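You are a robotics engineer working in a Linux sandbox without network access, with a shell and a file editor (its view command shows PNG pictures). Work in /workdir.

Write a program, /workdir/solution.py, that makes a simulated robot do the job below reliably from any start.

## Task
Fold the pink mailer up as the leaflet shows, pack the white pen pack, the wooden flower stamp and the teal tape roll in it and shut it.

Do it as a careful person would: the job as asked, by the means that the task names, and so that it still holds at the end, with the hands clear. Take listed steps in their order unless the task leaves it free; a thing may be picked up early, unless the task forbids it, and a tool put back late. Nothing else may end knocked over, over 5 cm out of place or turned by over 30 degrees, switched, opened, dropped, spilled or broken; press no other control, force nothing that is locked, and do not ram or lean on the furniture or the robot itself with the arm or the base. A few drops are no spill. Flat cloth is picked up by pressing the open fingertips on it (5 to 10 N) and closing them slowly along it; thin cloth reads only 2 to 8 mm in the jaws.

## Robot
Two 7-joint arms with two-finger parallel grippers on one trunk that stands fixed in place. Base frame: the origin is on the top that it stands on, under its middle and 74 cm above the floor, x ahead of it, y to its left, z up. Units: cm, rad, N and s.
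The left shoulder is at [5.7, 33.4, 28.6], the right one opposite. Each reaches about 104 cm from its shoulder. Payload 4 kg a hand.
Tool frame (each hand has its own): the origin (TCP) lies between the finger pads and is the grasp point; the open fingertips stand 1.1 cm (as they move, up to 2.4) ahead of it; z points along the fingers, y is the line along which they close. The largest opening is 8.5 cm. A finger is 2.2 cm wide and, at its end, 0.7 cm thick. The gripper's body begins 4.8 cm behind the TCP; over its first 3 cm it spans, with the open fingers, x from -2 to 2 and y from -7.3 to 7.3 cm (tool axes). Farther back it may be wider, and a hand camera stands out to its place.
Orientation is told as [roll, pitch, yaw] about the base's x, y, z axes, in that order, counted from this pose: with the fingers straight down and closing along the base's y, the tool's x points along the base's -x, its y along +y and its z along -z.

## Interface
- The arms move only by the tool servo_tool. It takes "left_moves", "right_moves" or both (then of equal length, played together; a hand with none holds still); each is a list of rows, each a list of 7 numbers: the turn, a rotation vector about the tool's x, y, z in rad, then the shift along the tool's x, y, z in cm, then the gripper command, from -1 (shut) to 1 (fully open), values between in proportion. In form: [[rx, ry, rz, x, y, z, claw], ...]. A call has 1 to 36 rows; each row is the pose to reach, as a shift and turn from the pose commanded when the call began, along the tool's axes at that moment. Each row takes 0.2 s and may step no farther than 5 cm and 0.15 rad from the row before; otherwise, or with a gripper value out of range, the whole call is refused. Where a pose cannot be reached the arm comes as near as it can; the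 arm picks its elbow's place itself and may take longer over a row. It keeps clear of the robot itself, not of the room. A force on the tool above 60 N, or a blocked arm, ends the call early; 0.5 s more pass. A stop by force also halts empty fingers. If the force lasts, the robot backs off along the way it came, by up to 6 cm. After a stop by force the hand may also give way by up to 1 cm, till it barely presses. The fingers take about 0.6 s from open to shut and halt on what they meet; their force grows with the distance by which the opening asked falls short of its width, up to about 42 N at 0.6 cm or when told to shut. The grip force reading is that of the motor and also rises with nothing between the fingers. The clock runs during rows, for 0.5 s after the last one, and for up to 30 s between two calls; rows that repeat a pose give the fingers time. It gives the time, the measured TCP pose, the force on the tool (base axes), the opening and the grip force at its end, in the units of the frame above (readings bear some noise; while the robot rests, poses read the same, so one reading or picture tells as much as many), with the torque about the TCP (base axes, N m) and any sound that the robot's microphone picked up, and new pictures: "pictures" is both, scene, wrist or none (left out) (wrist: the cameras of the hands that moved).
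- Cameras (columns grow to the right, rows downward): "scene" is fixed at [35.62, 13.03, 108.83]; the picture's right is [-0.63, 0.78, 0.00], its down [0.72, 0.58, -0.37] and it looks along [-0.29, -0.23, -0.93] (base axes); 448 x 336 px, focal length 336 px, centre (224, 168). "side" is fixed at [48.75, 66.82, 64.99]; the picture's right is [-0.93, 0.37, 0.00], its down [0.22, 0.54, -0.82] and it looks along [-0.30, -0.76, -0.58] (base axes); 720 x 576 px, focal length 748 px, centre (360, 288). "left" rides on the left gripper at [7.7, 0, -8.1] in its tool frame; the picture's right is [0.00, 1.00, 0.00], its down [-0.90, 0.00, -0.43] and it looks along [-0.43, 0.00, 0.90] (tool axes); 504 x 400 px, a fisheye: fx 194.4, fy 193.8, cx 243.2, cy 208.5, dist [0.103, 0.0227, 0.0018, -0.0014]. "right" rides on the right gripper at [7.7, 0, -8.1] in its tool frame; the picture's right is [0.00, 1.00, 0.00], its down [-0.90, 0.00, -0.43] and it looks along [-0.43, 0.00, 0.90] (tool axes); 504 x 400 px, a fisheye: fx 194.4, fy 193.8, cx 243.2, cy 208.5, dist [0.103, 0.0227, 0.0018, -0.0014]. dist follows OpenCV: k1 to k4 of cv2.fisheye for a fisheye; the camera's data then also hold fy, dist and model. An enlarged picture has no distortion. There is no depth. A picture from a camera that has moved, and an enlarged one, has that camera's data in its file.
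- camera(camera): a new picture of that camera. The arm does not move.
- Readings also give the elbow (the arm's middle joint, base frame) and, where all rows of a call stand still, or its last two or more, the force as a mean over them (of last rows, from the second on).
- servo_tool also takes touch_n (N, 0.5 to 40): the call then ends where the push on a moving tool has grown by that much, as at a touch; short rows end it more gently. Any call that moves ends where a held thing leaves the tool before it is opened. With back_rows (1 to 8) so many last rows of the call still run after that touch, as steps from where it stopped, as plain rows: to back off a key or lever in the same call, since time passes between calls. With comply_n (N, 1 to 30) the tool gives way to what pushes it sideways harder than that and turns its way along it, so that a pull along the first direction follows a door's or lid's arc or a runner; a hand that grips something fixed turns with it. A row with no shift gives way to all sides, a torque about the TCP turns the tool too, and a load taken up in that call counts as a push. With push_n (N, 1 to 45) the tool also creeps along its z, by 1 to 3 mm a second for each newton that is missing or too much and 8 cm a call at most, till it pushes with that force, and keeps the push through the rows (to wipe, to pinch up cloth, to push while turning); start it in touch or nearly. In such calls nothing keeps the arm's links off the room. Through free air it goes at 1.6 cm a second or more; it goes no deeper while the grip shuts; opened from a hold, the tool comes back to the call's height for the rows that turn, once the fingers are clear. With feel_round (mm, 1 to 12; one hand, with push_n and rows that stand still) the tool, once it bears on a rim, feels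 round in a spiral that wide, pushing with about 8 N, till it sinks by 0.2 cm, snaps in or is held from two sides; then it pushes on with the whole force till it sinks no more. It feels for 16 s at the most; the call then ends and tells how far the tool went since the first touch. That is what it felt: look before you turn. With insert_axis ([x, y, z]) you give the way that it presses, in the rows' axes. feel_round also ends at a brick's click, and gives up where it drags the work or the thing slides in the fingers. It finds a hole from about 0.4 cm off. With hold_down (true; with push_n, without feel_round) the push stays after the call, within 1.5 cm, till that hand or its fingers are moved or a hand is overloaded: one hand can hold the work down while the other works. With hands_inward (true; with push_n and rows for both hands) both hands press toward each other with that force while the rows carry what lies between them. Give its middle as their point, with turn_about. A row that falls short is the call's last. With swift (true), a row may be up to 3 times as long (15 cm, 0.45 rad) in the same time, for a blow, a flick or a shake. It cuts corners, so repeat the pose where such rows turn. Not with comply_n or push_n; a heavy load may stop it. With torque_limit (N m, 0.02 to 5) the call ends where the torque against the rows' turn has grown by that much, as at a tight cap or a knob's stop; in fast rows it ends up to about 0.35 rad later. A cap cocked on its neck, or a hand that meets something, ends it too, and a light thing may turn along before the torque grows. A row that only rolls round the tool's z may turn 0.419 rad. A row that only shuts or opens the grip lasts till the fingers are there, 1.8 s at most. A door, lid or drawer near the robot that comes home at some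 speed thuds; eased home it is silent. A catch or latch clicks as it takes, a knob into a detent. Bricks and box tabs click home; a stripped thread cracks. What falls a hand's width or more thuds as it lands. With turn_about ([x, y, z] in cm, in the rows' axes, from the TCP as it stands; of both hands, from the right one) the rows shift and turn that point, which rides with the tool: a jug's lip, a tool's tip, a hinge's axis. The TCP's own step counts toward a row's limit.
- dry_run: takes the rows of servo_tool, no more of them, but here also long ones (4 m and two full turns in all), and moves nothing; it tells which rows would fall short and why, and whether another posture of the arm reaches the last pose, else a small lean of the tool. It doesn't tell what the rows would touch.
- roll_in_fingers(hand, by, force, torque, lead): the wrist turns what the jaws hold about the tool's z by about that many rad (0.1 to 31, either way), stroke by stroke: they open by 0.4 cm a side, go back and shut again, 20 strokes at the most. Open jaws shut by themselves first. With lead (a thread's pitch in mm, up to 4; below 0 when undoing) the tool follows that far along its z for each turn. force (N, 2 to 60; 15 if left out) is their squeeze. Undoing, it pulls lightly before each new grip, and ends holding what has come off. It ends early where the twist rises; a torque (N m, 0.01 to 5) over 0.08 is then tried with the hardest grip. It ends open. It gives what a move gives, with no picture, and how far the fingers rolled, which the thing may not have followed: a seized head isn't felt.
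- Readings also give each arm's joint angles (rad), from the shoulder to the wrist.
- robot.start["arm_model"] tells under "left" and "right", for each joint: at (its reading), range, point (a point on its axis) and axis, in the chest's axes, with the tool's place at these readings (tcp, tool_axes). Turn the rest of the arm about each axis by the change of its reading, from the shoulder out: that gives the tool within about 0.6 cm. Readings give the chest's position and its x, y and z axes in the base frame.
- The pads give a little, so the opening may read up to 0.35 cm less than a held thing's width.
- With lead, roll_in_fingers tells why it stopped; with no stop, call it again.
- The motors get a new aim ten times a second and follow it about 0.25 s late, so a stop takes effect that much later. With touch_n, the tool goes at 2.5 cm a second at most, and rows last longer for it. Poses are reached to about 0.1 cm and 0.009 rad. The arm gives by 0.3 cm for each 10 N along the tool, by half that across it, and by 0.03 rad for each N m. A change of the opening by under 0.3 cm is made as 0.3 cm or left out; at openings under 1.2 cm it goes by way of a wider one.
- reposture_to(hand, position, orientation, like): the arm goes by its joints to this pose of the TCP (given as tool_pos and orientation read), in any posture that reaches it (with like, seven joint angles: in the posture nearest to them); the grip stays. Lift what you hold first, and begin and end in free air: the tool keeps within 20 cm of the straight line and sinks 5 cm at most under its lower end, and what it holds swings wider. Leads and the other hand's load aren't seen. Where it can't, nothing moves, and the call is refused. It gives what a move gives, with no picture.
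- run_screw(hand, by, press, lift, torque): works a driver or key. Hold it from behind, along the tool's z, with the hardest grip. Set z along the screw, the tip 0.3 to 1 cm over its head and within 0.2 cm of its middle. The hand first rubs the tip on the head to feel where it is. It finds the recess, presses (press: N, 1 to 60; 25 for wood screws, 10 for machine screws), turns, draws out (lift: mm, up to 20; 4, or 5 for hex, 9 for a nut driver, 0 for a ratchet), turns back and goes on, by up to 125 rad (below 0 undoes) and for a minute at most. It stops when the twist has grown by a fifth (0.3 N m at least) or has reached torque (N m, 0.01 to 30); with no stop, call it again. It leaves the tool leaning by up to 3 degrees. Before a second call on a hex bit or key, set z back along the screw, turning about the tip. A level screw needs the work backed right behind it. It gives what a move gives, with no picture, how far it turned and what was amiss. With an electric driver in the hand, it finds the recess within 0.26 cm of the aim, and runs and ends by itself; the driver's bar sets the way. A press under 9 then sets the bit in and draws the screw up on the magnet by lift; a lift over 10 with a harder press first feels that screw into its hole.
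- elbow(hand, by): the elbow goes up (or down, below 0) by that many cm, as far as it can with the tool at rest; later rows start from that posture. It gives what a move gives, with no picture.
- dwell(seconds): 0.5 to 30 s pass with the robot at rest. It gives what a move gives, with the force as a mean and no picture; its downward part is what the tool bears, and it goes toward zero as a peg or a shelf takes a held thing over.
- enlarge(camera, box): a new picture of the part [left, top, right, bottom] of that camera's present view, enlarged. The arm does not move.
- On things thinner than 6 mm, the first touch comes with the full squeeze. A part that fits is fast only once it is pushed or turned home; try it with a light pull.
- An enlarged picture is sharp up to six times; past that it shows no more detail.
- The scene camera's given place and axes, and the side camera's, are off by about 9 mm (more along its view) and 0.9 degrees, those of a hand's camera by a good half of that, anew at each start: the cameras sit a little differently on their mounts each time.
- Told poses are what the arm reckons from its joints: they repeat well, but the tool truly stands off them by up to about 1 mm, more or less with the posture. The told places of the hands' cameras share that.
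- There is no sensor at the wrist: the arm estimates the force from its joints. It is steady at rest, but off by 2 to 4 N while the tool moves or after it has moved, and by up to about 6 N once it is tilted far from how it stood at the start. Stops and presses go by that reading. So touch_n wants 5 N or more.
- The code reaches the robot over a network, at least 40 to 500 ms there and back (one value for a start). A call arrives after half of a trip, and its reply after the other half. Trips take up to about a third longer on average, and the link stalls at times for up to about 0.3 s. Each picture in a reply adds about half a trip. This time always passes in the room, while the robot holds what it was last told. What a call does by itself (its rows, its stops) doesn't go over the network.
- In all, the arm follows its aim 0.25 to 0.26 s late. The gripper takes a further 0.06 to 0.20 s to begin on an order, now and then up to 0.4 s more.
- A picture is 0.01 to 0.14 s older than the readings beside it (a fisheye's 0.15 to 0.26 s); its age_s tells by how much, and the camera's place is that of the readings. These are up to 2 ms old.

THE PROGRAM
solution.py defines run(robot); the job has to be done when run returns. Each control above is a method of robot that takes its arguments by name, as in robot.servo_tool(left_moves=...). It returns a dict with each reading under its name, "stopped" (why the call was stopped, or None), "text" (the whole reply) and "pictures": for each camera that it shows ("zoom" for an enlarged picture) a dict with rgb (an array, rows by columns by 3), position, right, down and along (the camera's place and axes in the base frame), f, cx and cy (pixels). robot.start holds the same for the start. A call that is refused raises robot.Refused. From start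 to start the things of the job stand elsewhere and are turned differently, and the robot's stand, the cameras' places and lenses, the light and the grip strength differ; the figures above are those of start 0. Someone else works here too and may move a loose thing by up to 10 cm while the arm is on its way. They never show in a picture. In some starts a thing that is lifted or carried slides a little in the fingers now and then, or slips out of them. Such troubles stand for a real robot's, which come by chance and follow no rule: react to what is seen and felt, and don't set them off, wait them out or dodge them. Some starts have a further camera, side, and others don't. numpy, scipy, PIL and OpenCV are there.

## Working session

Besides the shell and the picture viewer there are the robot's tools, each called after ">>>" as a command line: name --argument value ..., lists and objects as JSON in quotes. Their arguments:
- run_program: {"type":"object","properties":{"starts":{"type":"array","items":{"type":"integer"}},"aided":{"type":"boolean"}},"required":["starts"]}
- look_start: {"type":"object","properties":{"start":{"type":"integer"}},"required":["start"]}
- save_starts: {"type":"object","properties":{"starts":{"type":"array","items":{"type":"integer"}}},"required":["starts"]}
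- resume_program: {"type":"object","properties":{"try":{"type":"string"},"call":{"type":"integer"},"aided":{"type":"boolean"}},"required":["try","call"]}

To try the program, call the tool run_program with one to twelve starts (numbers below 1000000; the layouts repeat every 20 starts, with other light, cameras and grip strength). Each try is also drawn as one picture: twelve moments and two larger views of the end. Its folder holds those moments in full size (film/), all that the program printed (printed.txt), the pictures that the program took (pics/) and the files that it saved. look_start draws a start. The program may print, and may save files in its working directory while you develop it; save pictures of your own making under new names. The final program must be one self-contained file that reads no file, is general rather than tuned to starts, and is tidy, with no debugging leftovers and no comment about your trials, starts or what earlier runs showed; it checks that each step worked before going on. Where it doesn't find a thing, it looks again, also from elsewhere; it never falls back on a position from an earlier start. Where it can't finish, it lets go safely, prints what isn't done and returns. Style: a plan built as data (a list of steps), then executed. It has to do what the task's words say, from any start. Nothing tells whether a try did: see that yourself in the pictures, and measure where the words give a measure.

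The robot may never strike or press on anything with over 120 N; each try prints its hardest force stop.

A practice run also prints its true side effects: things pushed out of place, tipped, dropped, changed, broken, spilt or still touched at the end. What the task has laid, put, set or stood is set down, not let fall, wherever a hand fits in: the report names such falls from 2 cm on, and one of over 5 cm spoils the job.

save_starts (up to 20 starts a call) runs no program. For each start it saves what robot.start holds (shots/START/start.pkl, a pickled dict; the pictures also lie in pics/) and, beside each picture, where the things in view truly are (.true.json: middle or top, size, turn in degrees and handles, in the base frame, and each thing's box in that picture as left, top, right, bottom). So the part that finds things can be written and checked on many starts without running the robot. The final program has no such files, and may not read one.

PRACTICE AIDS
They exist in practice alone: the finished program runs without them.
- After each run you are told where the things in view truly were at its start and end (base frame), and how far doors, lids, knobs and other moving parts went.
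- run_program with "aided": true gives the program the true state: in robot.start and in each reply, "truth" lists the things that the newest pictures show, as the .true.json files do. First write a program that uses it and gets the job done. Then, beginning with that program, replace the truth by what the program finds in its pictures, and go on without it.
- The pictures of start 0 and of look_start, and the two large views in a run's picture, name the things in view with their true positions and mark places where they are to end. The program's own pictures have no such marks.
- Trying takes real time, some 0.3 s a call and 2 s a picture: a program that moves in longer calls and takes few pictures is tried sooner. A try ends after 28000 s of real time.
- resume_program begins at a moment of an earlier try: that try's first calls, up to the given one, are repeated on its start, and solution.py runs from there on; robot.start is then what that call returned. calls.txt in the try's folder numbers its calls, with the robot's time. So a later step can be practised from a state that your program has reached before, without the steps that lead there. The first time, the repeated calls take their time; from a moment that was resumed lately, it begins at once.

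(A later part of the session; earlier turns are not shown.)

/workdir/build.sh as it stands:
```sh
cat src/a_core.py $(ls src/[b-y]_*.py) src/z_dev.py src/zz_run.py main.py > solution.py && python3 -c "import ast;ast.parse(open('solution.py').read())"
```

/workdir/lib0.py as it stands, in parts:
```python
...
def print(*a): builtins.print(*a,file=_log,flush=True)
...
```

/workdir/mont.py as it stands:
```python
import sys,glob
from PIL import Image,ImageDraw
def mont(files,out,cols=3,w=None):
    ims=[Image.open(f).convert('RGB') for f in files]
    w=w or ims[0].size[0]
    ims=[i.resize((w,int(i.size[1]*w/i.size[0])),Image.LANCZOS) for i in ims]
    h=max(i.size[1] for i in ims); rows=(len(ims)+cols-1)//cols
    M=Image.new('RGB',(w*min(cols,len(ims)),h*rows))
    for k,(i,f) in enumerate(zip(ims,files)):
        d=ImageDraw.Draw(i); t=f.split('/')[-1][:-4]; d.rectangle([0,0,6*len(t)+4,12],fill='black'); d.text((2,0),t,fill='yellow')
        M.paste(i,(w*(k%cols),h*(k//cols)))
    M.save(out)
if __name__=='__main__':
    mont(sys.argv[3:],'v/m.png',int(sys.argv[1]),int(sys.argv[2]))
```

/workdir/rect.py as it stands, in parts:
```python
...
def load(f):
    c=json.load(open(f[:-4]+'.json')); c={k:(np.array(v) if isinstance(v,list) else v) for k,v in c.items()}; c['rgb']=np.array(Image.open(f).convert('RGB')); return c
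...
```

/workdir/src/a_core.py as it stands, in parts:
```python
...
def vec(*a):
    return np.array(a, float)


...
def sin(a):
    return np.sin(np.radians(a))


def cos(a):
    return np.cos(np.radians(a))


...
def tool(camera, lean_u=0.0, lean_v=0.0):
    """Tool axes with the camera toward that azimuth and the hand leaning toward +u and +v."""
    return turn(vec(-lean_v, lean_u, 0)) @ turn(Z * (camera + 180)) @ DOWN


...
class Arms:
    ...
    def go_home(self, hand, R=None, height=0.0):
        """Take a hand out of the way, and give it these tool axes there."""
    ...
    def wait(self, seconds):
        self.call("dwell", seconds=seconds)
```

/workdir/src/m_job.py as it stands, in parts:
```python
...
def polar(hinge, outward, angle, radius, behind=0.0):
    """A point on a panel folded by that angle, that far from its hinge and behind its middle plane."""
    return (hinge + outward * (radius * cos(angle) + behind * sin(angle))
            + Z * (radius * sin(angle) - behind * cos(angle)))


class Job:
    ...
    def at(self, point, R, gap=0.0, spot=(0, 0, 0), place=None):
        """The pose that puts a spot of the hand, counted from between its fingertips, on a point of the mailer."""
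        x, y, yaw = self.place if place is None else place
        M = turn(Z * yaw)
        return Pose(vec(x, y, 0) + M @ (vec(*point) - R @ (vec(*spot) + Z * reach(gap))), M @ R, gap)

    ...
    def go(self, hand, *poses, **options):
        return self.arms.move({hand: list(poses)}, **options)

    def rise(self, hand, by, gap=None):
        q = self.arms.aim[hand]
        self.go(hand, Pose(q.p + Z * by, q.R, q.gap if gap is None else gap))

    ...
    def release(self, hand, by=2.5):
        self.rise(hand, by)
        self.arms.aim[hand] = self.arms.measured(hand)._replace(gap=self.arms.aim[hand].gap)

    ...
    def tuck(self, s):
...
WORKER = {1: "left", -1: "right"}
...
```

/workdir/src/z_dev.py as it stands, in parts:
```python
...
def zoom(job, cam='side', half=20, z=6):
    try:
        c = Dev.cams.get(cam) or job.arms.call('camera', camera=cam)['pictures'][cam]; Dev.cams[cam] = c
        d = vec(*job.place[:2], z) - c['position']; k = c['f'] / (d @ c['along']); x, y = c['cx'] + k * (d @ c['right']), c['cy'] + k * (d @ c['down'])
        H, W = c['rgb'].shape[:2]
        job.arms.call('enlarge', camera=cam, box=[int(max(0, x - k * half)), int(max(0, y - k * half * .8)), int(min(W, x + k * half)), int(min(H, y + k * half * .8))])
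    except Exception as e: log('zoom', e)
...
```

```bash
cd /workdir && cat src/m_job.py
```

```text
# ---------------------------------------------------------------- the job

OTHER = {"left": "right", "right": "left"}
NAIL = vec(-1.1, 0, 0)


def polar(hinge, outward, angle, radius, behind=0.0):
    """A point on a panel folded by that angle, that far from its hinge and behind its middle plane."""
    return (hinge + outward * (radius * cos(angle) + behind * sin(angle))
            + Z * (radius * sin(angle) - behind * cos(angle)))


class Job:
    def __init__(self, robot):
        self.arms = Arms(robot)
        self.place = None

    def at(self, point, R, gap=0.0, spot=(0, 0, 0), place=None):
        """The pose that puts a spot of the hand, counted from between its fingertips, on a point of the mailer."""
        x, y, yaw = self.place if place is None else place
        M = turn(Z * yaw)
        return Pose(vec(x, y, 0) + M @ (vec(*point) - R @ (vec(*spot) + Z * reach(gap))), M @ R, gap)

    def where(self, hand, spot=(0, 0, 0)):
        q = self.arms.measured(hand)
        return turn(-Z * self.place[2]) @ (q.p + q.R @ (vec(*spot) + Z * reach(q.gap)) - vec(*self.place[:2], 0))

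    def go(self, hand, *poses, **options):
        return self.arms.move({hand: list(poses)}, **options)

    def rise(self, hand, by, gap=None):
        q = self.arms.aim[hand]
        self.go(hand, Pose(q.p + Z * by, q.R, q.gap if gap is None else gap))

    def locate(self):
        if 'pink mailer' not in Dev.fresh: self.arms.call('camera', camera='side')
        self.place = Dev.box(); log('  place', self.place)

    def press(self, u, v, R, depth=0.6, place=None, gap=FULL):
        """The pose at which the open fingertips bear on the flat card there."""
        low = 1.1 * abs(R[2, 0]) + (gap / 2 + 0.7) * abs(R[2, 1])
        return self.at((u, v, 0.3 + low - depth), R, gap, place=place)

    def hold(self, hand, u, v, R, force=25, gap=FULL):
        self.go(hand, *[self.press(u, v, R, d, gap=gap) for d in (-2, -0.4, 0.1, 0.4)])
        q = self.arms.aim[hand]
        self.go(hand, *[q] * 4, push_n=force, hold_down=True, insert_axis=list(map(float, -q.R[2])))

    def pry(self, hand, hinge, outward, length, R, top=48, spot=NAIL):
        """Raise a flat panel by its free edge: the fingertip presses on the edge and follows its arc."""
        on = lambda a, r, dz=0.0: self.at(polar(hinge, outward, a, r, 0.15) + Z * dz, R, 0, spot)
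        self.go(hand, on(0, length + .8, 3), on(0, length + .8, 0.6), on(0, length + .8, -.05), on(0, length + .4, -.05))
        free = self.arms.force(hand)
        r = length - 0.6
        for _ in range(4):
            self.go(hand, on(0, r, -.05), step=0.3)
            push = (self.arms.force(hand) - free) @ turn(Z * self.place[2]) @ outward
            if push > 11:
                break
            r -= min(0.45, (14 - push) / 18)
        edge = (self.where(hand, spot) - hinge) @ outward
        lead = outward * (edge - r)
        self.go(hand, *[self.at(polar(hinge, outward, a, edge - 0.3 * sin(a), 0.15) - lead * cos(a), R, 0, spot)
                        for a in (1, 3, 6, 10, 15, 20, 26, 33, 40, top)])

    def start_front(self):
        hinge, R, Rh = vec(3, -5.15, 0.15), tool(270), tool(270, 0, 12)
        self.arms.travel("left", self.press(-1.5, 0, Rh, -3), 16)
        self.arms.travel("right", self.at(polar(hinge, -Y, 0, 8.1) + 4 * Z, R, 0, NAIL), 14)
        self.hold("left", -1.5, 0, Rh, 32)
        self.locate()
        self.pry("right", hinge, -Y, 7.25, R)
        self.go("right", self.at(polar(hinge, -Y, 35, 10), R, 0, NAIL))

    def grip_front(self, tilt=0.0, wall=55.0, place=None, gap=0.0):
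        hinge = polar(vec(3.5, 5.15, 0.15), -Y, tilt, 10.3)
        return self.at(polar(hinge, -Y, wall, 4.2), tool(0, 0, wall - 90), gap, place=place)

    def take_front(self):
        R = tool(0, 0, -35)
        low = lambda v, z: self.at((3.5, v, z), R, 4.5, (0, 2.25, 0))
        self.arms.travel("right", low(-15, 2.5))
        self.go("right", low(-13.8, 0.75), low(-12.5, 0.75), low(-11.5, 0.8), self.grip_front(gap=4.5), step=1.5)
        self.go("right", self.grip_front())
        self.release("left")
        self.go("left", *[self.at(p, tool(270, 0, 12), FULL) for p in ((2, 3.5, 8), (12, 3.5, 14))])
        self.arms.go_home("left", tool(165))

    def slide(self, hand, goal, grip):
        goal = vec(*goal)
        n = 6 + int(np.linalg.norm((goal - self.place) * (1, 1, 0.25)))
        way = [self.place + sin(a) ** 2 * (goal - self.place) for a in np.linspace(0, 90, n)]
        self.go(hand, *[grip(place=p) for p in way[1:]])
        self.place = goal

    def crease_back(self):
        R = tool(90)
        self.slide("right", (31, -19, 75), self.grip_front)
        self.arms.travel("left", self.at((10, 8, 14), R, FULL))
        self.hold("left", 3, 10, R, 20)
        self.go("right", *[self.grip_front(t, 55 + t / 5) for t in range(5, 81, 5)])
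        self.arms.wait(2)
        self.release("left")
        self.go("left", self.at((3, 14, 22), R), self.at((-2, 28, 22), R))
        self.go("right", *[self.grip_front(t, 55 + t / 5) for t in (*range(70, 0, -10), 3, 0)])
        self.slide("right", (24, -19, 68), self.grip_front)
        self.go("right", self.grip_front(gap=4.5))
        q = self.arms.aim["right"]
        self.go("right", q._replace(p=q.p - 6 * q.R[:, 2]))
        self.locate()

    def back_wall(self):
        Rh = tool(270, 0, -46)
        self.arms.travel("right", self.press(1, -3.4, Rh, -5), 8)
        self.hold("right", 1, -3.4, Rh)
        self.locate()
        on = lambda a, r, lean=0, u=0: self.at(polar(vec(u, 5.15, 0.15), Y, a, r, 0.15), tool(90, 0, lean), 0, NAIL)
        self.go("left", on(50, 27, 0, -4), on(30, 25.5, 0, -4), on(30, 22, 0, -4),
                on(42, 22.5, 0, -4), on(55, 22, 0, -4), on(65, 21, 5, -3), on(80, 20, 15, -2))
        self.go("left", on(88, 18, 20, -1), on(92, 14, 25), on(95, 10, 30), on(100, 6.0, 30), step=2)
        self.go("left", *[on(a, 6.0, 30) for a in (115, 130, 140, 146, 150, 153, 155)])
        self.arms.wait(6)
        self.go("left", *[on(a, 6.0, 30) for a in (130, 112, 100, 94, 88, 80)], on(65, 7, 30), on(65, 8, 25, 19), on(75, 16, 0, 22))
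        self.release("right")
        self.go("right", self.at((-2, -14, 8), Rh, FULL))
        self.locate()

    def release(self, hand, by=2.5):
        self.rise(hand, by)
        self.arms.aim[hand] = self.arms.measured(hand)._replace(gap=self.arms.aim[hand].gap)

    def pinch(self, s, gap=0.0, lift=0.0, pitch=0.0, wall=90.5, place=None, r=3.8):
        """The pose of the hand that holds the upright front wall while the end s is folded."""
        pivot, M = vec(-13.0 * s, 0, 0), turn(-Y * s * pitch)
        point = polar(vec(-6.2 * s, -5.15, 0.1), -Y, wall, r) + lift * Z
        return self.at(pivot + M @ (point - pivot), M @ turn(X * (90 - wall)) @ tool(90 - 90 * s, -6 * s), gap, place=place)

    def front_wall(self):
        self.arms.go_home("left", tool(350))
        self.arms.travel("right", self.pinch(1, 3.2, wall=32, r=9, lift=-0.5), 10)
        self.front_wall2()

    def front_wall2(self):
        self.go("right", self.pinch(1, 3.2, wall=32))
        self.go("right", self.pinch(1, 0, wall=32))
        self.slide("right", BENCH[1], lambda place: self.pinch(1, wall=32, place=place))
        self.go("right", *[self.pinch(1, wall=a) for a in (35, 40, 50, 60, 70, 80, 86, 90.5)])

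    def nudge_lid(self, s):
        hand, R = WORKER[s], tool(270, 30 * s, 16)
        self.go(hand, *[self.at(p, R) for p in ((17 * s, 0, 8), (13 * s, 1, 18.5), (13 * s, 12, 18.5), (8 * s, 12, 14))])
        self.go(hand, *[self.at((7.5 * s, v, 14), R) for v in (10.5, 9.3, 8.3, 7.3, 6.5, 5.8, 5.3, 5.3, 5.6, 5.9, 6.2, 6.5, 6.8, 7.5, 9)])
        self.go(hand, self.at((13 * s, 9, 18.5), R), self.at((13 * s, 0, 18.5), R))

    def take_wall(self, s):
        hand = OTHER[WORKER[s]]
        self.arms.travel(hand, self.pinch(s, 5, 6), 14)
        self.locate()
        self.go(hand, self.pinch(s, 5, 5), self.pinch(s, 5))
        self.go(hand, self.pinch(s))

    def ear(self, s, side, give=0.0):
        """side: -1 for the front wall's ear, 1 for the back wall's."""
        hand, R = WORKER[s], tool(270, 48 * s)

        def on(a, w):
            along, ahead = vec(s * cos(a), -side * sin(a), 0), vec(-s * sin(a), -side * cos(a), 0)
            point = vec(9 * s, (5.15 + give) * side, 1.7) + w * along - ahead * (0.15 + 1.1 * abs(cos(a)))
            return self.at(point, tool(270, 48 * s, -0.5 * max(a - 135, 0) * (side > 0)), 0, (0, 0.75 * s, 0))

        self.arms.travel(hand, self.at((17 * s, 0, 3), R), 0 if abs(self.where(hand)[2]) < 5 else 14)
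        arc = [(-15, 4.1), (5, 3.9), (25, 3.7), (45, 3.4), (70, 3.2), (90, 3.2), (105, 3.4), (120, 3.7), (135, 4.0), (150, 4.2), (161, 4.2)]
        self.go(hand, on(-22, 7), on(-33, 4.3), *[on(*p) for p in arc])
        self.arms.wait(4)
        self.go(hand, *[on(*p) for p in arc[:4:-1]], self.at((14 * s, 2 * side, 2), R))

    def under(self, s, outer, bend, lean, r=5.3, gap=0.0):
        corner = polar(polar(vec(9.33 * s, -0.5, 0.15), X * s, outer, 7.3), X * s, outer + bend / 2, 0.68)
        return self.at(polar(corner, X * s, outer + bend, r, 0.15), tool(270, lean * s), gap, (0, s * (gap / 2 + 0.7), 0))

    def raise_side(self, s):
        hand, holder = WORKER[s], OTHER[WORKER[s]]
        self.go(hand, self.under(s, 10, 0, 40, 10))
        self.go(holder, *[self.pinch(s, pitch=a) for a in (0.5, 2, 4.5, 7, 8.5, 9)])
        self.go(hand, self.under(s, 12, 0, 40))
        self.go(holder, *[self.pinch(s, pitch=a) for a in (8.5, 7, 4.5, 2, 0.5, 0)])

    def roll_side(self, s):
        hand = WORKER[s]

        def astride(lean, gap, back=0.0, z=3.0, tip=0.0):
            return self.at((s * (9.45 + back), tip / 8 - 0.5, z), tool(270, lean * s, -tip), gap, (0, -s * gap / 2, 0))

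        self.go(hand, self.under(s, 25, 15, 42), self.under(s, 45, 28, 45), *[self.under(s, 60, 42, 48, gap=g) for g in (0, 2, 4, 6, 7.3, 7.3)])
        self.go(hand, astride(48, 7.3, 4, 6), astride(48, 7.3, 1.5, 4.7), astride(48, 7.3))
        for lean, gap, z, tip in ((38, 6.3, 3, 0), (28, 5.1, 3, 5), (18, 3.8, 3, 10), (9, 2.9, 2.7, 16)):
            self.go(hand, astride(lean, gap, 0, z, tip))
        self.go(hand, astride(2, 2.6, 0, 2.3, 22), astride(0, 2.6, 0, 1.9, 22))
        self.go(hand, *[astride(0, gap, 0, z, 22) for gap, z in ((2.2, 2), (1.8, 2.15), (1.4, 2.3), (1.0, 2.45), (1.0, 2.6), (1.0, 2.75))])
        self.go(hand, *[astride(0, 1.0, 0, z, 22) for z in (2.2, 1.8, 1.5, 1.2, 1.0, 0.8)])
        self.go(hand, astride(0, 1.0, 0, 2.2, 22)._replace(gap=3))
        self.rise(hand, 8)

    def swap(self):
        self.arms.go_home("left")
        self.slide("right", BENCH[-1], lambda place: self.pinch(1, place=place))
        self.go("right", self.pinch(1, 4))
        self.rise("right", 7)
        self.arms.go_home("right", tool(10, 5, -30))
        self.take_wall(-1)

    def wing(self, s, top=153):
        hand = WORKER[s]

        def on(a, w=5.0, z=13.2):
            along, ahead = vec(s * cos(a), -sin(a), 0), vec(-s * sin(a), -cos(a), 0)
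            R = tool(270, 18 * s, -8 - a / 16)
            back = 0.15 + 1.1 * abs(ahead @ R[:, 0]) + 0.75 * abs(ahead @ R[:, 1])
            return self.at(vec(8.17 * s, 5.35 + 0.6 * max(0, -cos(a)), z) + w * along - ahead * back, R)

        self.arms.travel(hand, on(-22, 5.5, 18.5), 16)
        self.go(hand, on(-22), *[on(a) for a in np.linspace(0, top, 14)])
        self.arms.wait(4)
        self.go(hand, *[on(a) for a in np.linspace(top, 60, 9)], on(55, 8))

    def hold_rim(self, s):
        hand, R = WORKER[s], tool(270 + 90 * s, 20 * s)
        self.arms.travel(hand, self.at((12 * s, -0.3, 10), R, 7))
        self.go(hand, *[self.at((9.7 * s, -0.3, z), R, 7) for z in (9, 8, 7.6, 7.3)])
        q = self.arms.aim[hand]
        self.go(hand, *[q] * 4, push_n=30, hold_down=True, insert_axis=list(map(float, -q.R[2])))

    def on_flap(self, s, lid, flap, lean, d=4.3, off=0.0, gap=0.0):
        point = polar(polar(vec(4.5 * s, 5.2, 7.48), Y, 90 + lid, 10.02), Y, 90 + lid + flap, d, off)
        return self.at(point, tool(90 + 90 * s, 0, -lean), gap)

    def crease_flap(self, s):
        hand = WORKER[s]
        on = lambda lid, flap, **k: self.on_flap(s, lid, flap, lid + flap, **k)
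        self.arms.travel(hand, on(0, 0, d=9, gap=6), 26)
        self.go(hand, on(0, 0, gap=6))
        self.go(hand, on(0, 0))
        self.go(hand, *[on(-35 * t, 92 * t) for t in np.linspace(0, 1, 11)])
        self.arms.wait(2)
        self.go(hand, on(-20, 75), on(-8, 60), on(3, 50))
        self.go(hand, on(3, 50, gap=2.5))
        self.go(hand, on(3, 50, d=9, gap=2.5), self.on_flap(s, 3, 50, 30, 8.5, 3.5))

    def tuck(self, s):
        hand = WORKER[s]

        def on(lid, flap, lean, d=4.9, off=0.0):
            a, R = lid + flap, tool(90 + 90 * s, 10 * s, -lean)
            n = vec(0, cos(a), sin(a))
            off += 0.15 + 1.1 * abs(n @ R[:, 0]) + 0.75 * abs(n @ R[:, 1])
            return self.at(polar(polar(vec(1.8 * s, 5.15, 7.48), Y, 90 + lid, 10.02), Y, 90 + a, d, off), R)

        self.go(hand, on(0, 50, 0, 5.4, 3))
        for q in (((0, 50, 0, 5.4), (1, 60, 0, 5.3), (3, 70, 3, 5.1)), ((5, 80, 5), (7, 88, 5)), ((12, 90, 8), (20, 90, 10), (30, 90, 12)), ((40, 90, 15), (50, 91, 18), (59, 93, 24)),
                  ((50, 97, 24), (39, 105, 24)), ((36, 117, 24),), ((46, 117, 24),), ((54, 115, 24),), ((60, 111, 24),)):
            self.go(hand, *[on(*p) for p in q], step=1)

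    def shut(self, s):
        hand, R = WORKER[s], tool(90 + 90 * s, 10 * s, -24)
        self.go(hand, self.at((1.8 * s, -7.5, 7.9), R), step=0.6)
        R = tool(90 + 90 * s, 10 * s, -5)
        self.go(hand, self.at((2 * s, -7.5, 15.5), R), self.at((2 * s, -2, 15.5), R))
        self.go(hand, self.at((2 * s, -2, 12.5), R), self.at((2 * s, -3, 10), R), self.at((2 * s, -3.3, 7.8), R), step=1)
        self.go(hand, self.at((2 * s, -3.3, 7.3), R))
        self.arms.wait(5)
        self.go(hand, self.at((2 * s, -3.3, 9), R), step=0.4)
        self.go(hand, self.at((4 * s, -3.3, 18), R), self.at((20 * s, -6, 18), R))


WORKER = {1: "left", -1: "right"}
BENCH = {1: (28, -20, 80), -1: (28, -8, 100)}
```

```bash
cd /workdir && cat src/y_starts.py src/z_dev.py src/zz_run.py main.py && cat last.sh show.sh && cat fake.py k1.py
```

```text
STARTS={(264.9, 28.8): 3, (295.3, 8.3): 102, (349.0, 23.6): 23, (461.6, 54.2): 33, (312.9, 34.0): 8, (285.1, 51.3): 42, (327.9, 39.5): 5, (263.0, 33.4): 17, (213.4, 6.5): 62, (308.5, -7.8): 35, (274.1, 44.2): 26, (334.7, 50.2): 27, (330.0, 35.9): 21, (368.6, 30.9): 9, (414.9, 7.9): 2, (365.4, 45.8): 11, (328.1, 32.6): 25, (361.9, 40.6): 13, (281.1, 34.2): 6, (331.9, 30.9): 14, (272.2, 45.4): 19, (360.8, 37.4): 29, (352.8, 41.4): 30, (368.6, 42.6): 24, (320.3, 8.7): 122, (333.3, 33.3): 7, (335.8, 35.6): 0, (409.9, 40.6): 31, (342.9, 42.3): 22, (329.1, 29.6): 10, (370.8, 37.5): 18, (365.6, -8.3): 15, (331.2, 10.5): 32, (420.8, 37.7): 12, (335.0, 37.6): 16, (376.7, 40.0): 4, (351.8, 30.1): 1, (351.6, 25.8): 28, (367.6, 32.1): 82, (461.6, 39.9): 34}


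# ================================================================ DEV ONLY
import time as _time, traceback as _tb
np.set_printoptions(suppress=True, precision=2, linewidth=220)
_log = open('log.txt', 'w')
def log(*a): print(*a, file=_log, flush=True)
class Dev:
    T = {}; fresh = {}; n = 0; job = None; verbose = True; tag = ''
    @classmethod
    def upd(c, r):
        t = r.get('truth')
        if t:
            if isinstance(t, dict): t = t['things']
            c.fresh = {th['name']: th for th in t}; c.T.update(c.fresh)
    @classmethod
    def box(c):
        m = c.T['pink mailer']; a = m['yaw']; est = []
        for k, off in (('front wall', 180), ('back wall', 0)):
            if 'pink mailer ' + k in c.fresh:
                a2 = azimuth(c.fresh['pink mailer ' + k]['axis']); est.append((a2 - a + 90) % 180 - 90)
        if est: a += .6 * np.mean(est)
        return vec(*m['centre'][:2], a)
    @classmethod
    def angles(c):
        return ' '.join(f"{''.join(w[0] for w in k.split()[2:])}={v['now']:.0f}" for k, v in sorted(c.fresh.items()) if 'now' in v and abs(v['now']) > 1.5)
_call = Arms.call
def _dev_call(self, name, **kw):
    Dev.n += 1; r = _call(self, name, **kw); Dev.upd(r)
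    j = Dev.job
    if name == 'reposture_to': log(f"#{Dev.n} {r['time_s']:.0f}s rep", kw['hand'], np.abs(vec(*r[kw['hand'] + '_joint angles']) - kw['like']).max().round(2), r['stopped'] or '')
    if name in ('servo_tool', 'dwell') and j is not None and j.place is not None and (Dev.verbose and not Dev.quiet or r['stopped'] or 'out of reach' in r['text']):
        s = f"#{Dev.n} {r['time_s']:.0f}s"
        for h in HANDS:
            if h + '_moves' in kw or name == 'dwell':
                q = self.measured(h); M = turn(Z * j.place[2]); p = M.T @ (q.p + reach(q.gap) * q.R[:, 2] - vec(*j.place[:2], 0)); F = M.T @ self.force(h)
                s += f" {h[0].upper()}({p[0]:.1f},{p[1]:.1f},{p[2]:.1f}|{q.gap:.1f}) F({F[0]:.0f},{F[1]:.0f},{F[2]:.0f})"
        if 'pink mailer' in Dev.fresh:
            d = Dev.box() - j.place; d[:2] = (turn(Z * j.place[2]).T @ vec(*d[:2], 0))[:2]
            s += f" d({d[0]:.1f},{d[1]:.1f},{d[2]:.0f}|{Dev.T['pink mailer']['tilt']})"
            a = Dev.angles().split(); old = getattr(Dev, 'old', []); Dev.old = a
            s += ' ' + ' '.join([x for x in a if x not in old] + [x.split('=')[0] + '-' for x in old if x.split('=')[0] not in [y.split('=')[0] for y in a]])
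        ex = [l for l in r['text'].split('\n') if not l.startswith(('stops so far', 'left_', 'right_', 'time_s', 'chest', 'left joints', 'right joints'))]
        if ex: s += ' >> ' + ' | '.join(ex)[:130]
        log(s)
    return r
Arms.call = _dev_call
def snap(job, cam='side'):
    if cam in job.arms.robot.start.get('pictures', {}) or True:
        try: job.arms.call('camera', camera=cam)
        except Exception as e: log('snap', e)
def zoom(job, cam='side', half=20, z=6):
    try:
        c = Dev.cams.get(cam) or job.arms.call('camera', camera=cam)['pictures'][cam]; Dev.cams[cam] = c
        d = vec(*job.place[:2], z) - c['position']; k = c['f'] / (d @ c['along']); x, y = c['cx'] + k * (d @ c['right']), c['cy'] + k * (d @ c['down'])
        H, W = c['rgb'].shape[:2]
        job.arms.call('enlarge', camera=cam, box=[int(max(0, x - k * half)), int(max(0, y - k * half * .8)), int(min(W, x + k * half)), int(min(H, y + k * half * .8))])
    except Exception as e: log('zoom', e)
Dev.cams = {}
def which(robot):
    c = robot.start.get('pictures', {}).get('scene')
    if c is None: c = robot.camera(camera='scene')['pictures']['scene']; Dev.n += 1
    return STARTS.get((round(float(c['f']), 1), round(float(c['position'][0]), 1)), -1)
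_move = Arms.move
def _dev_move(self, paths, *a, **k):
    why = _move(self, paths, *a, **k)
    if why and Dev.strict and 'touch_n' not in k: raise Failed(why)
    return why
Arms.move = _dev_move; Dev.strict = True
Dev.quiet = False
def _quiet(f):
    def g(*a, **k):
        old = Dev.quiet; Dev.quiet = True
        try: return f(*a, **k)
        finally: Dev.quiet = old
    return g
Arms.travel = _quiet(Arms.travel)
def swivel(arms, h):
    q = arms.measured(h); n = unit(q.p - WRIST * q.R[:, 2] - arms.shoulder[h]); up = unit(Z - n[2] * n); e = vec(*arms.last[h + '_elbow']) - arms.shoulder[h]
    return round(np.degrees(np.arctan2(e @ np.cross(n, up), e @ up)))
def dev_project(c, P):
    d = P - c['position']; x, y, z = d @ c['right'], d @ c['down'], d @ c['along']
    if c.get('model') == 'fisheye':
        r = np.hypot(x, y) + 1e-9; t = np.arctan2(r, z); k = c['dist']; td = t * (1 + k[0] * t**2 + k[1] * t**4 + k[2] * t**6 + k[3] * t**8)
        return np.stack([c['cx'] + c['f'] * td * x / r, c['cy'] + c['fy'] * td * y / r], -1)
    return np.stack([c['cx'] + c['f'] * x / z, c['cy'] + c['f'] * y / z], -1)
def peek(job, cam, point, half=6):
    try:
        c = Dev.cams.get(cam) or job.arms.call('camera', camera=cam)['pictures'][cam]
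        if cam not in HANDS: Dev.cams[cam] = c
        P = vec(*job.place[:2], 0) + turn(Z * job.place[2]) @ vec(*point)
        x, y = dev_project(c, P); k = c['f'] / np.linalg.norm(P - c['position']) * half; H, W = c['rgb'].shape[:2]
        x, y = np.clip(x, k, W - k), np.clip(y, .8 * k, H - .8 * k)
        job.arms.call('enlarge', camera=cam, box=[int(x - k), int(y - .8 * k), int(x + k), int(y + .8 * k)])
    except Exception as e: log('peek', e)
def run(robot):
    Dev.upd(robot.start); t0 = _time.time()
    j = Job(robot); Dev.job = j; Dev.n = N0
    try:
        j.locate()
        main(j)
    except Exception as e: log(repr(e), [(f.name, f.lineno) for f in _tb.extract_tb(e.__traceback__)][1:4])
    log('real', _time.time() - t0)
N0 = 161
def main(j):
    j.arms.aim['right']=j.arms.aim['right']._replace(gap=7)
    j.shut(1); j.release('right'); j.arms.wait(15); zoom(j)
date; for d in $(ls -d runs/* | tail -${1:-1}); do echo $d; cat $d/log.txt | cut -c1-${2:-220}; tail -5 $d/printed.txt | cut -c1-300; done
sh last.sh 1 ${3:-200}; d=$(ls -d runs/* | tail -1); python3 mont.py ${1:-3} ${2:-500} $d/pics/*zoom.png 2>/dev/null || python3 -c "
from PIL import Image; Image.open('$d/film.png').convert('RGB').resize((1000,800)).save('v/m.png')"
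"""Kinematic stand-in for the robot: reach, joint limits and clearances."""
import pickle, sys, json, glob, traceback, numpy as np, cv2
from scipy.spatial.transform import Rotation
DOWN = np.diag([-1., 1, -1])
rod = lambda v: cv2.Rodrigues(np.asarray(v, float))[0]
def line(a, b, r, name, step=1.5):
    a, b = np.array(a, float), np.array(b, float); n = int(np.linalg.norm(b - a) / step) + 1
    return [(name, a + (b - a) * t, r) for t in np.linspace(0, 1, n + 1)]
FIX = line((0,0,0),(0,0,2),5,'polebase') + line((-8,0,8),(3.5,0,8),2.6,'plate') + line((-.8,0,9),(-14,0,75),2.5,'pole',3)
class Fake:
    class Refused(Exception): pass
    def __init__(s, n, margin=1.0):
        st = pickle.load(open(f'shots/{n}/start.pkl', 'rb')); s.model = st['arm_model']; s.chest = np.array(st['chest position'])
        s.truth = {}
        for f in glob.glob(f'shots/{n}/pics/*.true.json'):
            t = json.load(open(f)); t = t['things'] if isinstance(t, dict) else t
            s.truth.update({x['name']: x for x in t})
        s.q = {h: np.array(st[h + '_joint angles']) for h in ('left', 'right')}; s.gap = {h: 8.5 for h in s.q}; s.t = 0; s.margin = margin
        s.cmd = {h: s.fk(h, s.q[h])[:2] for h in s.q}; s.start = {**st, **s.reply()}; s.notes = {}; s.diag = n % 20 in (2, 12, 15, 18); s.calls = 0; s.extra = None
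    def fk(s, h, q):
        m = s.model[h]; R, t = np.eye(3), s.chest.copy(); P, A = [], []
        for p, a, d in zip(np.array(m['point']), np.array(m['axis']), q - m['at']):
            P.append(R @ p + t); A.append(R @ a); r = rod(a * d); t = t + R @ (p - r @ p); R = R @ r
        return R @ m['tcp'] + t, R @ np.array(m['tool_axes']).T, np.array(P), np.array(A)
    def ik(s, h, p, R, q):
        lim = np.array(s.model[h]['range'])
        for _ in range(25):
            p0, R0, P, A = s.fk(h, q); e = np.r_[(p - p0) / 30, Rotation.from_matrix(R @ R0.T).as_rotvec()]
            if np.abs(e).max() < 3e-4: break
            J = np.vstack([np.cross(A, p0 - P).T / 30, A.T]); d = J.T @ np.linalg.solve(J @ J.T + 1e-4 * np.eye(6), e)
            stuck = ((q <= lim[:, 0]) & (d < 0)) | ((q >= lim[:, 1]) & (d > 0))
            if stuck.any(): J[:, stuck] = 0; d = J.T @ np.linalg.solve(J @ J.T + 1e-3 * np.eye(6), e)
            q = np.clip(q + d * min(1, .2 / np.abs(d).max()), lim[:, 0], lim[:, 1])
        return q, np.abs(e).max() * 30
    def balls(s, h):
        p, R, P, A = s.fk(h, s.q[h]); g = s.gap[h] / 2; tip = np.interp(s.gap[h], [0, 4, 8.5], [2.4, 2.2, 1.1]); L = []
        for k in (1, -1):
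            L += line((0, k * (g + .3), tip - .8), (0, k * (g + 1.2), -2.5), .9, 'finger') + line((0, k * (g * .7 + 1.8), -2.8), (0, k * (4.7 + g * .25), -6.2), 1.6, 'knuckle')
        L += line((0, 0, -8.3), (0, 0, -12), 3.75, 'body') + line((0, 0, -14), (0, 0, -31), 4.5, 'body', 2.5) + [('camera', np.array([8.2, 0, -10.1]), 2.1), ('box', np.array([-3.3, 0, -10.6]), 2.)] + line((6.3, -3, -18), (6.3, 3, -18), 2.2, 'white')
        L = [(n, p + R @ c, r) for n, c, r in L]
        return L + line(P[5], P[3], 4.5, 'forearm', 3) + line(P[3], P[1], 4.7, 'upper', 3)
    def note(s, key, v):
        st = [f for f in traceback.extract_stack() if f.filename.endswith('solution.py') and f.name not in ('run', 'main', 'go', 'move', 'call', '_dev_call', '_dev_move', 'g', 'travel', 'go_home', 'rise', 'slide', 'hold', 'release', '<lambda>', 'execute', 'attempt')]
        k = (' '.join(f'{f.name}:{f.lineno}' for f in st[-2:]), key)
        if k not in s.notes or v < s.notes[k][0]: s.notes[k] = (v, s.t)
    def check(s, moved):
        B = {h: s.balls(h) for h in s.q}
        def pair(a, b, ta, tb):
            d = np.linalg.norm(np.array([x[1] for x in a])[:, None] - np.array([x[1] for x in b]), axis=2) - np.array([x[2] for x in a])[:, None] - np.array([x[2] for x in b])
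            i, k = np.unravel_index(d.argmin(), d.shape)
            if d[i, k] < s.margin: s.note(f'{ta}.{a[i][0]}~{tb}.{b[k][0]}', d[i, k])
        pair(B['left'], B['right'], 'L', 'R')
        for h in moved:
            H = h[0].upper(); pair(B[h], FIX, H, '')
            hand = [b for b in B[h] if b[0] not in ('forearm', 'upper')]
            pair(hand, line((6, 33, 0), (6, 33, 28), 4.8, 'base', 3) + line((6, -33, 0), (6, -33, 28), 4.8, 'base', 3) + [b for b in B[h] if b[0] == 'upper'], H, '')
            lim = np.array(s.model[h]['range']); room = np.degrees(np.minimum(s.q[h] - lim[:, 0], lim[:, 1] - s.q[h]))
            for i in np.flatnonzero(room < [8, 8, 8, 1.5, 8, 5, 8]): s.note(f'{H} joint{i + 1}', room[i])
            bd = s.truth['order board']; M = rod([0, 0, -np.radians(bd['yaw'])])
            for n, c, r in hand:
                on = c[0] < (49 + .81 * c[1] if s.diag else 38)
                if n != 'finger' and on and c[2] - r < .5: s.note(f'{H}.{n}~table', c[2] - r)
                e = np.abs(M @ (c - np.r_[bd['centre'][:2], 0])) - np.r_[np.array(bd['size'][:2]) / 2 - 1.5, 2.8]; d = np.linalg.norm(np.maximum(e, 0)) - r
                if d < .5 and not getattr(s, 'picking', False): s.note(f'{H}.{n}~board', d)
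            if s.extra: s.extra(s, H, hand)
    def reply(s, text=''):
        r = {'time_s': s.t, 'stopped': None, 'text': text, 'truth': list(s.truth.values()), 'chest position': s.chest}
        for h in s.q:
            p, R, P, A = s.fk(h, s.q[h])
            r.update({h + '_tool_pos': p, h + '_orientation': Rotation.from_matrix(R @ DOWN).as_euler('xyz'), h + '_gripper_width': s.gap[h], h + '_wrist_force': [0, 0, 0], h + '_elbow': P[3], h + '_joint angles': s.q[h], h + '_grip_force': 0})
        return r
    def servo_tool(s, **kw):
        hands = [h for h in s.q if h + '_moves' in kw]; c0 = dict(s.cmd); s.calls += 1
        for i in range(len(kw[hands[0] + '_moves'])):
            for h in hands:
                row = np.array(kw[h + '_moves'][i]); p, R = c0[h]; s.cmd[h] = (p + R @ row[3:6], R @ rod(row[:3])); s.gap[h] = (row[6] + 1) * 4.25
                s.q[h], e = s.ik(h, *s.cmd[h], s.q[h])
                if e > .2: s.note(f'{h} REACH', -e)
            s.t += .2; s.check(hands)
        s.t += 1.0
        return s.reply()
    def reposture_to(s, hand, position, orientation, like):
        s.cmd[hand] = (np.array(position), Rotation.from_euler('xyz', orientation).as_matrix() @ DOWN)
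        s.q[hand], e = s.ik(hand, *s.cmd[hand], np.array(like)); s.t += 9; s.check([hand]); s.note(f'{hand} reposture', 0)
        if e > .2: s.note(f'{hand} REACH', -e)
        return s.reply()
    def dwell(s, seconds): s.t += seconds + .5; return s.reply()
    def camera(s, **k): return s.reply()
def load():
    import importlib.util
    sp = importlib.util.spec_from_file_location('solution', 'solution.py'); m = importlib.util.module_from_spec(sp); sp.loader.exec_module(m)
    m.zoom = m.peek = m.snap = lambda *a, **k: None; m.Dev.verbose = False
    return m
def trial(m, n, fn, quiet=False, place=None):
    r = Fake(n); m.Dev.upd(r.start); j = m.Job(r); m.Dev.job = j; j.place = m.Dev.box() if place is None else np.array(place, float); j.locate = lambda *a, **k: None
    fn(j)
    if not quiet:
        print(f'start {n}: {r.t:.0f}s {r.calls} calls')
        for (w, k), (v, t) in r.notes.items(): print(f'  {t:4.0f} {w} {k} {v:.1f}')
    return r
from fake import *
m=load()
def f(j):
    j.arms.go_home("right",m.tool(10)); j.arms.go_home("left",m.tool(280)); j.take_wall(-1); j.wing(-1); j.hold_rim(-1); j.wing(1); m.main(j)
trial(m,7,f,place=m.BENCH[-1])
```

```bash
cd /workdir && python3 - <<'E'
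s=open('src/m_job.py').read()
a=s.index('    def tuck(self, s):'); b=s.index('\n\nWORKER = {')
new='''    def tuck(self, s):
        hand, gap = WORKER[s], 5.0

        def cap(lid, flap, d, off=0.0):
            a, R = lid + flap, tool(90 + 90 * s, 10 * s, min(0, 34 - lid))
            n = vec(0, cos(a), sin(a))
            off += 0.15 + 1.1 * abs(n @ R[:, 0]) + 0.7 * max(0, s * n @ R[:, 1])
            point = polar(polar(vec(1.8 * s, 5.15, 7.48), Y, 90 + lid, 10.02), Y, 90 + a, d, off)
            return self.at(point, R, gap, (0, -s * gap / 2, 0))

        self.go(hand, cap(0, 50, 5.4, 3))
        for q in (((0, 50, 5.2), (1, 60, 5.1), (3, 70, 5.0)), ((5, 80, 4.8), (8, 90, 4.7)), ((18, 100, 4.6), (28, 110, 4.5)),
                  ((38, 116, 4.4),), ((46, 116, 4.4),), ((54, 113, 4.3),), ((59, 111, 4.2),)):
            self.go(hand, *[cap(*p) for p in q], step=1)

    def shut(self, s):
        hand, gap = WORKER[s], 5.0
        on = lambda v, z, lean: self.at((1.8 * s, v, z), tool(90 + 90 * s, 10 * s, -lean), gap, (0, s * gap / 2, 0))
        self.go(hand, on(-1.6, 10.4, 25), step=1)
        self.go(hand, on(-2.6, 9, 20), step=1)
        self.go(hand, on(-3.3, 8, 15), step=1)
        self.go(hand, on(-3.3, 7.5, 15), step=1)
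        self.arms.wait(5)
        self.go(hand, on(-3.3, 9, 15), step=0.4)
        self.rise(hand, 9)
'''
open('src/m_job.py','w').write(s[:a]+new+s[b:])
E
cat > main.py <<'E'
N0 = 151
def main(j):
    j.arms.aim['right']=j.arms.aim['right']._replace(gap=7)
    j.tuck(1); j.shut(1); j.release('right'); j.arms.wait(15); j.arms.go_home('left'); zoom(j)
E
sh build.sh; ls runs | tail -3
```

```text
047_start7
048_start7
049_start7
```

>>> resume_program --try "047_start7" --call 151 --aided true

```text
start 7: the program ran to its end; ended at 439 s after 22 calls; force stops 0; side effects: none; picture: runs/050_start7/film.png
truly, at the start (base frame, cm): pink mailer middle [22.4, -19.7, 0.2], turned 72.0 degrees; white pen pack middle [9.0, 14.7, 1.8], turned 95.0 degrees; pink mailer inside top [22.0, -19.5, 0.3], turned 72.0 degrees; wooden flower stamp middle [21.9, 14.0, 1.8], turned -175.0 degrees; teal tape roll middle [29.3, 18.2, 1.7], turned 95.0 degrees; pink mailer right inner wall middle [28.6, 0.2, 0.2], turned to 0.0 degrees (shut 90.0, open 0.0); pink mailer right wall top middle [27.5, -3.5, 0.2], turned to 0.0 degrees (shut 90.0, open 0.0); pink mailer front wall middle [30.7, -22.3, 0.2], turned to -0.0 degrees (shut 90.0, open 0.0); pink mailer right front ear middle [34.0, -11.5, 0.2], turned to -0.0 degrees (shut 90.0, open 0.0); pink mailer right outer wall middle [26.3, -7.3, 0.2], turned to -0.0 degrees (shut 90.0, open 0.0); pink mailer left front ear middle [27.2, -33.0, 0.2], turned to -0.0 degrees (shut 90.0, open 0.0); order board middle [17.0, 15.5, 0.5], turned 95.0 degrees; pink mailer right back ear middle [17.5, -6.3, 0.2], turned to 0.0 degrees (shut 90.0, open 0.0); pink mailer left outer wall middle [18.4, -32.1, 0.2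], turned to -0.0 degrees (shut 90.0, open 0.0); pink mailer left wall top middle [17.2, -35.9, 0.2], turned to 0.0 degrees (shut 90.0, open 0.0)
truly, at the end (base frame, cm): pink mailer middle [28.0, -8.0, 0.2], turned 98.0 degrees; white pen pack middle [9.0, 14.7, 1.8], turned 95.0 degrees; pink mailer inside top [27.6, -8.0, 0.3], turned 98.0 degrees; wooden flower stamp middle [21.9, 14.0, 1.8], turned -175.0 degrees; teal tape roll middle [29.3, 18.2, 1.7], turned 95.0 degrees; pink mailer left wall top middle [29.2, -16.9, 7.4], turned to 92.2 degrees (shut 90.0, open 0.0); pink mailer left lid wing middle [28.9, -16.2, 4.6], turned to 89.2 degrees (shut 90.0, open 0.0); pink mailer left outer wall middle [29.3, -17.2, 3.8], turned to 89.6 degrees (shut 90.0, open 0.0); pink mailer left inner wall middle [29.2, -16.5, 3.9], turned to 87.2 degrees (shut 90.0, open 0.0); pink mailer lid middle [27.9, -8.0, 7.3], turned to 90.7 degrees (shut 90.0, open 0.0); pink mailer tuck flap middle [32.8, -7.3, 3.9], turned to 89.0 degrees (shut 90.0, open 0.0); pink mailer front wall middle [33.1, -7.3, 3.8], turned to 89.4 degrees (shut 90.0, open 0.0); pink mailer back wall middle [22.9, -8.7, 3.8], turned to 91.0 degrees (shut 90.0, open 0.0); pink mailer right wall top middle [26.7, 1.0, 7.5], turned to 85.1 degrees (shut 90.0, open 0.0); pink mailer right lid wing middle [26.6, 0.1, 4.6], turned to 89.9 degrees (shut 90.0, open 0.0); pink mailer right inner wall middle [26.8, 0.6, 4.0], turned to 94.4 degrees (shut 90.0, open 0.0)
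truly, parts that move: pink mailer right inner wall turns from 90 (shut) to 0 (open) degrees: 0 at the start, 0 to 94.4 on the way, 94.4 at the end; pink mailer right wall top turns from 90 (shut) to 0 (open) degrees: 0 at the start, 0 to 85.3 on the way, 85.1 at the end; pink mailer front wall turns from 90 (shut) to 0 (open) degrees: -0 at the start, -0 to 90.1 on the way, 89.4 at the end; pink mailer right front ear turns from 90 (shut) to 0 (open) degrees: -0 at the start, -0 to 89.5 on the way, 89.5 at the end; pink mailer right outer wall turns from 90 (shut) to 0 (open) degrees: -0 at the start, -0 to -0 on the way, -0 at the end; pink mailer left front ear turns from 90 (shut) to 0 (open) degrees: -0 at the start, -0 to -0 on the way, -0 at the end; pink mailer right back ear turns from 90 (shut) to 0 (open) degrees: 0 at the start, 0 to 0 on the way, 0 at the end; pink mailer left outer wall turns from 90 (shut) to 0 (open) degrees: -0 at the start, -0 to 89.8 on the way, 89.6 at the end
```

```bash
cd /workdir && sh show.sh 1 700 200
```

```text
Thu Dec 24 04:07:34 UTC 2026
runs/050_start7
  place [27.7  -8.1  99.85]
#152 389s L(1.7,6.0,23.8|5.0) F(-1,0,-1) d(0.0,0.0,0|0) bw=90 fw=90 lbe=90 liw=87 llw=89 low=90 lwt=92 rlw=90 rwt=85 tf=49
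#153 391s L(1.8,2.6,19.4|5.0) F(-0,2,2) d(0.0,0.0,0|0) l=5 tf=64
#154 393s L(1.8,1.6,17.1|5.0) F(-1,1,5) d(0.0,0.0,0|0) l=9 tf=87
#155 395s L(1.8,-0.2,13.2|5.0) F(-0,-0,6) d(0.0,0.0,0|0) bw=91 l=28 tf=108
#156 397s L(1.7,-0.6,11.9|5.1) F(-1,0,6) d(0.0,0.0,0|0) l=35 tf=115
#157 398s L(1.8,-1.1,10.9|5.1) F(0,0,3) d(0.0,0.0,0|0) l=43 riw=94 tf=116 bw-
#158 399s L(1.8,-1.6,10.1|5.2) F(-3,3,2) d(0.0,0.0,0|0) l=51 tf=115
#159 401s L(1.9,-2.0,9.6|5.2) F(-3,3,1) d(0.0,0.0,0|0) l=56 tf=112
#160 403s L(1.7,-3.6,9.2|5.0) F(-0,2,-0) d(0.0,-0.3,-2|0) fw=89 l=65 rfe=90 tf=107 riw- >> stopped in row 2 (left hand): the held thing left the tool; the commanded pose is now the measured one
#161 404s L(1.7,-3.8,9.4|5.0) F(-1,3,0) d(0.0,-0.3,-2|0) 
#162 405s L(1.7,-4.9,8.3|5.0) F(-1,3,2) d(0.0,-0.3,-2|0) l=78 tf=100
#163 406s L(1.8,-5.8,7.3|5.0) F(-1,1,1) d(0.0,-0.3,-2|0) l=87 tf=92
#164 408s L(1.7,-5.7,6.9|5.0) F(-2,0,3) d(0.0,-0.3,-2|0) l=91 tf=89
#165 414s L(1.8,-5.7,6.9|5.0) F(-2,1,3) R(-9.8,-0.3,7.3|7.3) F(2,0,21) d(0.0,-0.3,-2|0) 
#166 415s L(1.8,-5.7,8.3|5.0) F(-1,2,-1) d(0.0,-0.3,-2|0) 
#167 417s L(1.8,-5.7,17.4|5.0) F(-1,0,-1) d(0.0,-0.3,-2|0) bw=91 rfe-
#168 418s R(-9.7,-0.1,9.0|6.8) F(0,0,0) d(0.0,-0.3,-2|0)  >> stopped in row 1 (right hand): the held thing left the tool; the commanded pose is now the measured one
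#169 419s R(-9.8,-0.2,9.8|7.2) F(0,0,-0) d(0.0,-0.3,-2|0) 
#170 435s L(1.8,-5.7,17.4|5.0) F(-0,0,-1) R(-9.8,-0.2,9.8|7.1) F(0,1,0) d(0.0,-0.3,-2|0) 
#171 438s L(18.7,-7.1,20.0|5.0) F(-2,1,-1) d(0.0,-0.3,-2|0) 
real 107.27332258224487
```

View /workdir/v/m.png

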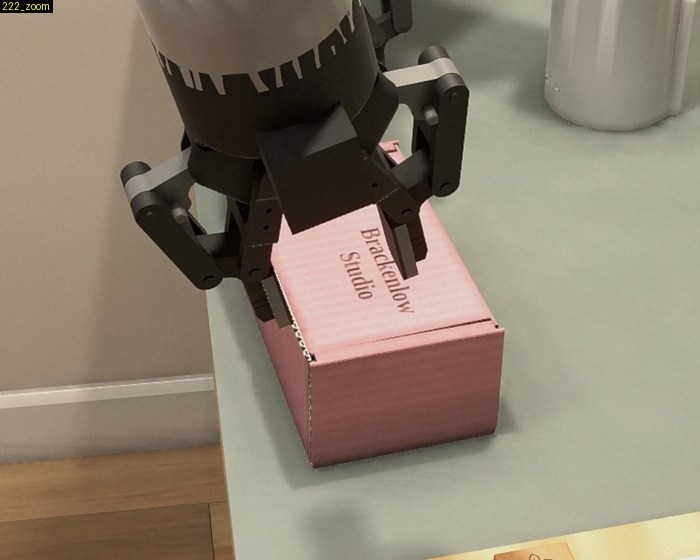

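```bash
cd /workdir
cat mont.py rect.py; python3 mont.py 4 450 shots/2/pics/000_scene.png shots/12/pics/000_scene.png shots/15/pics/000_scene.png shots/18/pics/000_scene.png shots/2/pics/000_side.png shots/12/pics/000_side.png shots/15/pics/000_side.png shots/18/pics/000_side.png
python3 - <<'E'
import json,glob
for n in range(20):
    T={}
    for f in glob.glob(f'shots/{n}/pics/*.true.json'):
        t=json.load(open(f)); t=t['things'] if isinstance(t,dict) else t
        T.update({x['name']:x for x in t})
    print(n, ' | '.join(f"{k.split()[-1]} {T[k]['centre'][0]:.0f},{T[k]['centre'][1]:.0f},{T[k].get('yaw',0):.0f}" for k in T if k=='pink mailer' or not k.startswith('pink mailer') and 'centre' in T[k]))
E
```

```text
import sys,glob
from PIL import Image,ImageDraw
def mont(files,out,cols=3,w=None):
    ims=[Image.open(f).convert('RGB') for f in files]
    w=w or ims[0].size[0]
    ims=[i.resize((w,int(i.size[1]*w/i.size[0])),Image.LANCZOS) for i in ims]
    h=max(i.size[1] for i in ims); rows=(len(ims)+cols-1)//cols
    M=Image.new('RGB',(w*min(cols,len(ims)),h*rows))
    for k,(i,f) in enumerate(zip(ims,files)):
        d=ImageDraw.Draw(i); t=f.split('/')[-1][:-4]; d.rectangle([0,0,6*len(t)+4,12],fill='black'); d.text((2,0),t,fill='yellow')
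        M.paste(i,(w*(k%cols),h*(k//cols)))
    M.save(out)
if __name__=='__main__':
    mont(sys.argv[3:],'v/m.png',int(sys.argv[1]),int(sys.argv[2]))
import json,numpy as np,cv2,sys
from PIL import Image
def load(f):
    c=json.load(open(f[:-4]+'.json')); c={k:(np.array(v) if isinstance(v,list) else v) for k,v in c.items()}; c['rgb']=np.array(Image.open(f).convert('RGB')); return c
def project(c,P):
    d=P-c['position']; x,y,z=d@c['right'],d@c['down'],d@c['along']
    if c.get('model')=='fisheye':
        r=np.hypot(x,y)+1e-9; t=np.arctan2(r,z); k=c['dist']; td=t*(1+k[0]*t**2+k[1]*t**4+k[2]*t**6+k[3]*t**8)
        return np.stack([c['cx']+c['f']*td*x/r,c['cy']+c['fy']*td*y/r],-1)
    return np.stack([c['cx']+c['f']*x/z,c['cy']+c.get('fy',c['f'])*y/z],-1)
def rectify(c,cx,cy,yaw,u0,u1,v0,v1,s,z=.3):
    U,V=np.meshgrid(np.arange(u0,u1,1/s),np.arange(v1,v0,-1/s)); a=np.radians(yaw)
    P=np.stack([cx+U*np.cos(a)-V*np.sin(a),cy+U*np.sin(a)+V*np.cos(a),U*0+z],-1); q=project(c,P).astype(np.float32)
    return cv2.remap(c['rgb'],q[...,0]-.5,q[...,1]-.5,cv2.INTER_CUBIC)
if __name__=='__main__':
    c=load('runs/002_start7/pics/006_zoom.png')
    im=rectify(c,22.4,-19.7,72,-28,28,-16,33,25)
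    Image.fromarray(im).save('v/r.png')
0 mailer 10,-16,94 | pack 5,20,92 | stamp 18,18,-178 | roll 26,22,92
1 mailer 24,-23,100 | pack 8,16,82 | stamp 20,12,172 | roll 28,15,82 | board 16,15,82
2 mailer 23,-8,24 | pack 40,28,35 | stamp 45,16,125 | roll 52,12,35 | board 44,21,35 | t-shirt 26,46,0
3 mailer 15,-15,54 | pack 1,19,92 | stamp 14,17,-178 | roll 22,21,92
4 mailer 22,-24,102 | pack 7,16,93 | stamp 20,15,-177 | roll 27,18,93 | board 15,16,93
5 mailer 20,-19,70 | pack 8,14,98 | stamp 21,14,-172 | roll 28,18,98 | board 16,15,98
6 mailer 24,-20,83 | pack 9,18,87 | stamp 21,15,177 | roll 29,18,87 | board 17,17,87
7 mailer 22,-20,72 | pack 9,15,95 | stamp 22,14,-175 | roll 29,18,95 | board 17,16,95
8 mailer 13,-17,125 | pack 2,18,95 | stamp 15,17,-175 | roll 22,21,95
9 mailer 21,-21,118 | pack 8,17,87 | stamp 20,14,177 | roll 28,17,87 | board 16,16,87
10 mailer 25,-22,107 | pack 8,17,90 | stamp 20,15,-180 | roll 28,18,90 | board 16,17,90
11 mailer 20,-21,69 | pack 8,15,96 | stamp 21,14,-174 | roll 28,19,96 | board 16,16,96
12 mailer 19,-6,23 | pack 58,22,-109 | stamp 47,28,-19 | roll 38,27,-109 | t-shirt 26,46,0 | board 50,24,-109
13 mailer 20,-20,94 | pack 7,15,90 | stamp 20,13,180 | roll 28,16,90 | board 15,15,90
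14 mailer 26,-20,112 | pack 7,19,80 | stamp 20,15,170 | roll 28,17,80
15 mailer 24,-12,27 | pack 39,28,50 | stamp 48,18,140 | roll 56,16,50 | board 45,22,50
16 mailer 21,-22,106 | pack 8,18,89 | stamp 21,16,179 | roll 29,19,89 | board 16,18,89
17 mailer 24,-19,120 | pack 7,19,85 | stamp 20,16,175 | roll 28,19,85 | board 15,18,85
18 mailer 19,-4,39 | pack 54,21,-121 | stamp 44,29,-31 | roll 36,30,-121 | t-shirt 26,46,0 | board 47,25,-121
19 mailer 22,-19,99 | pack 8,15,89 | stamp 20,13,179 | roll 28,16,89 | board 16,15,89
```

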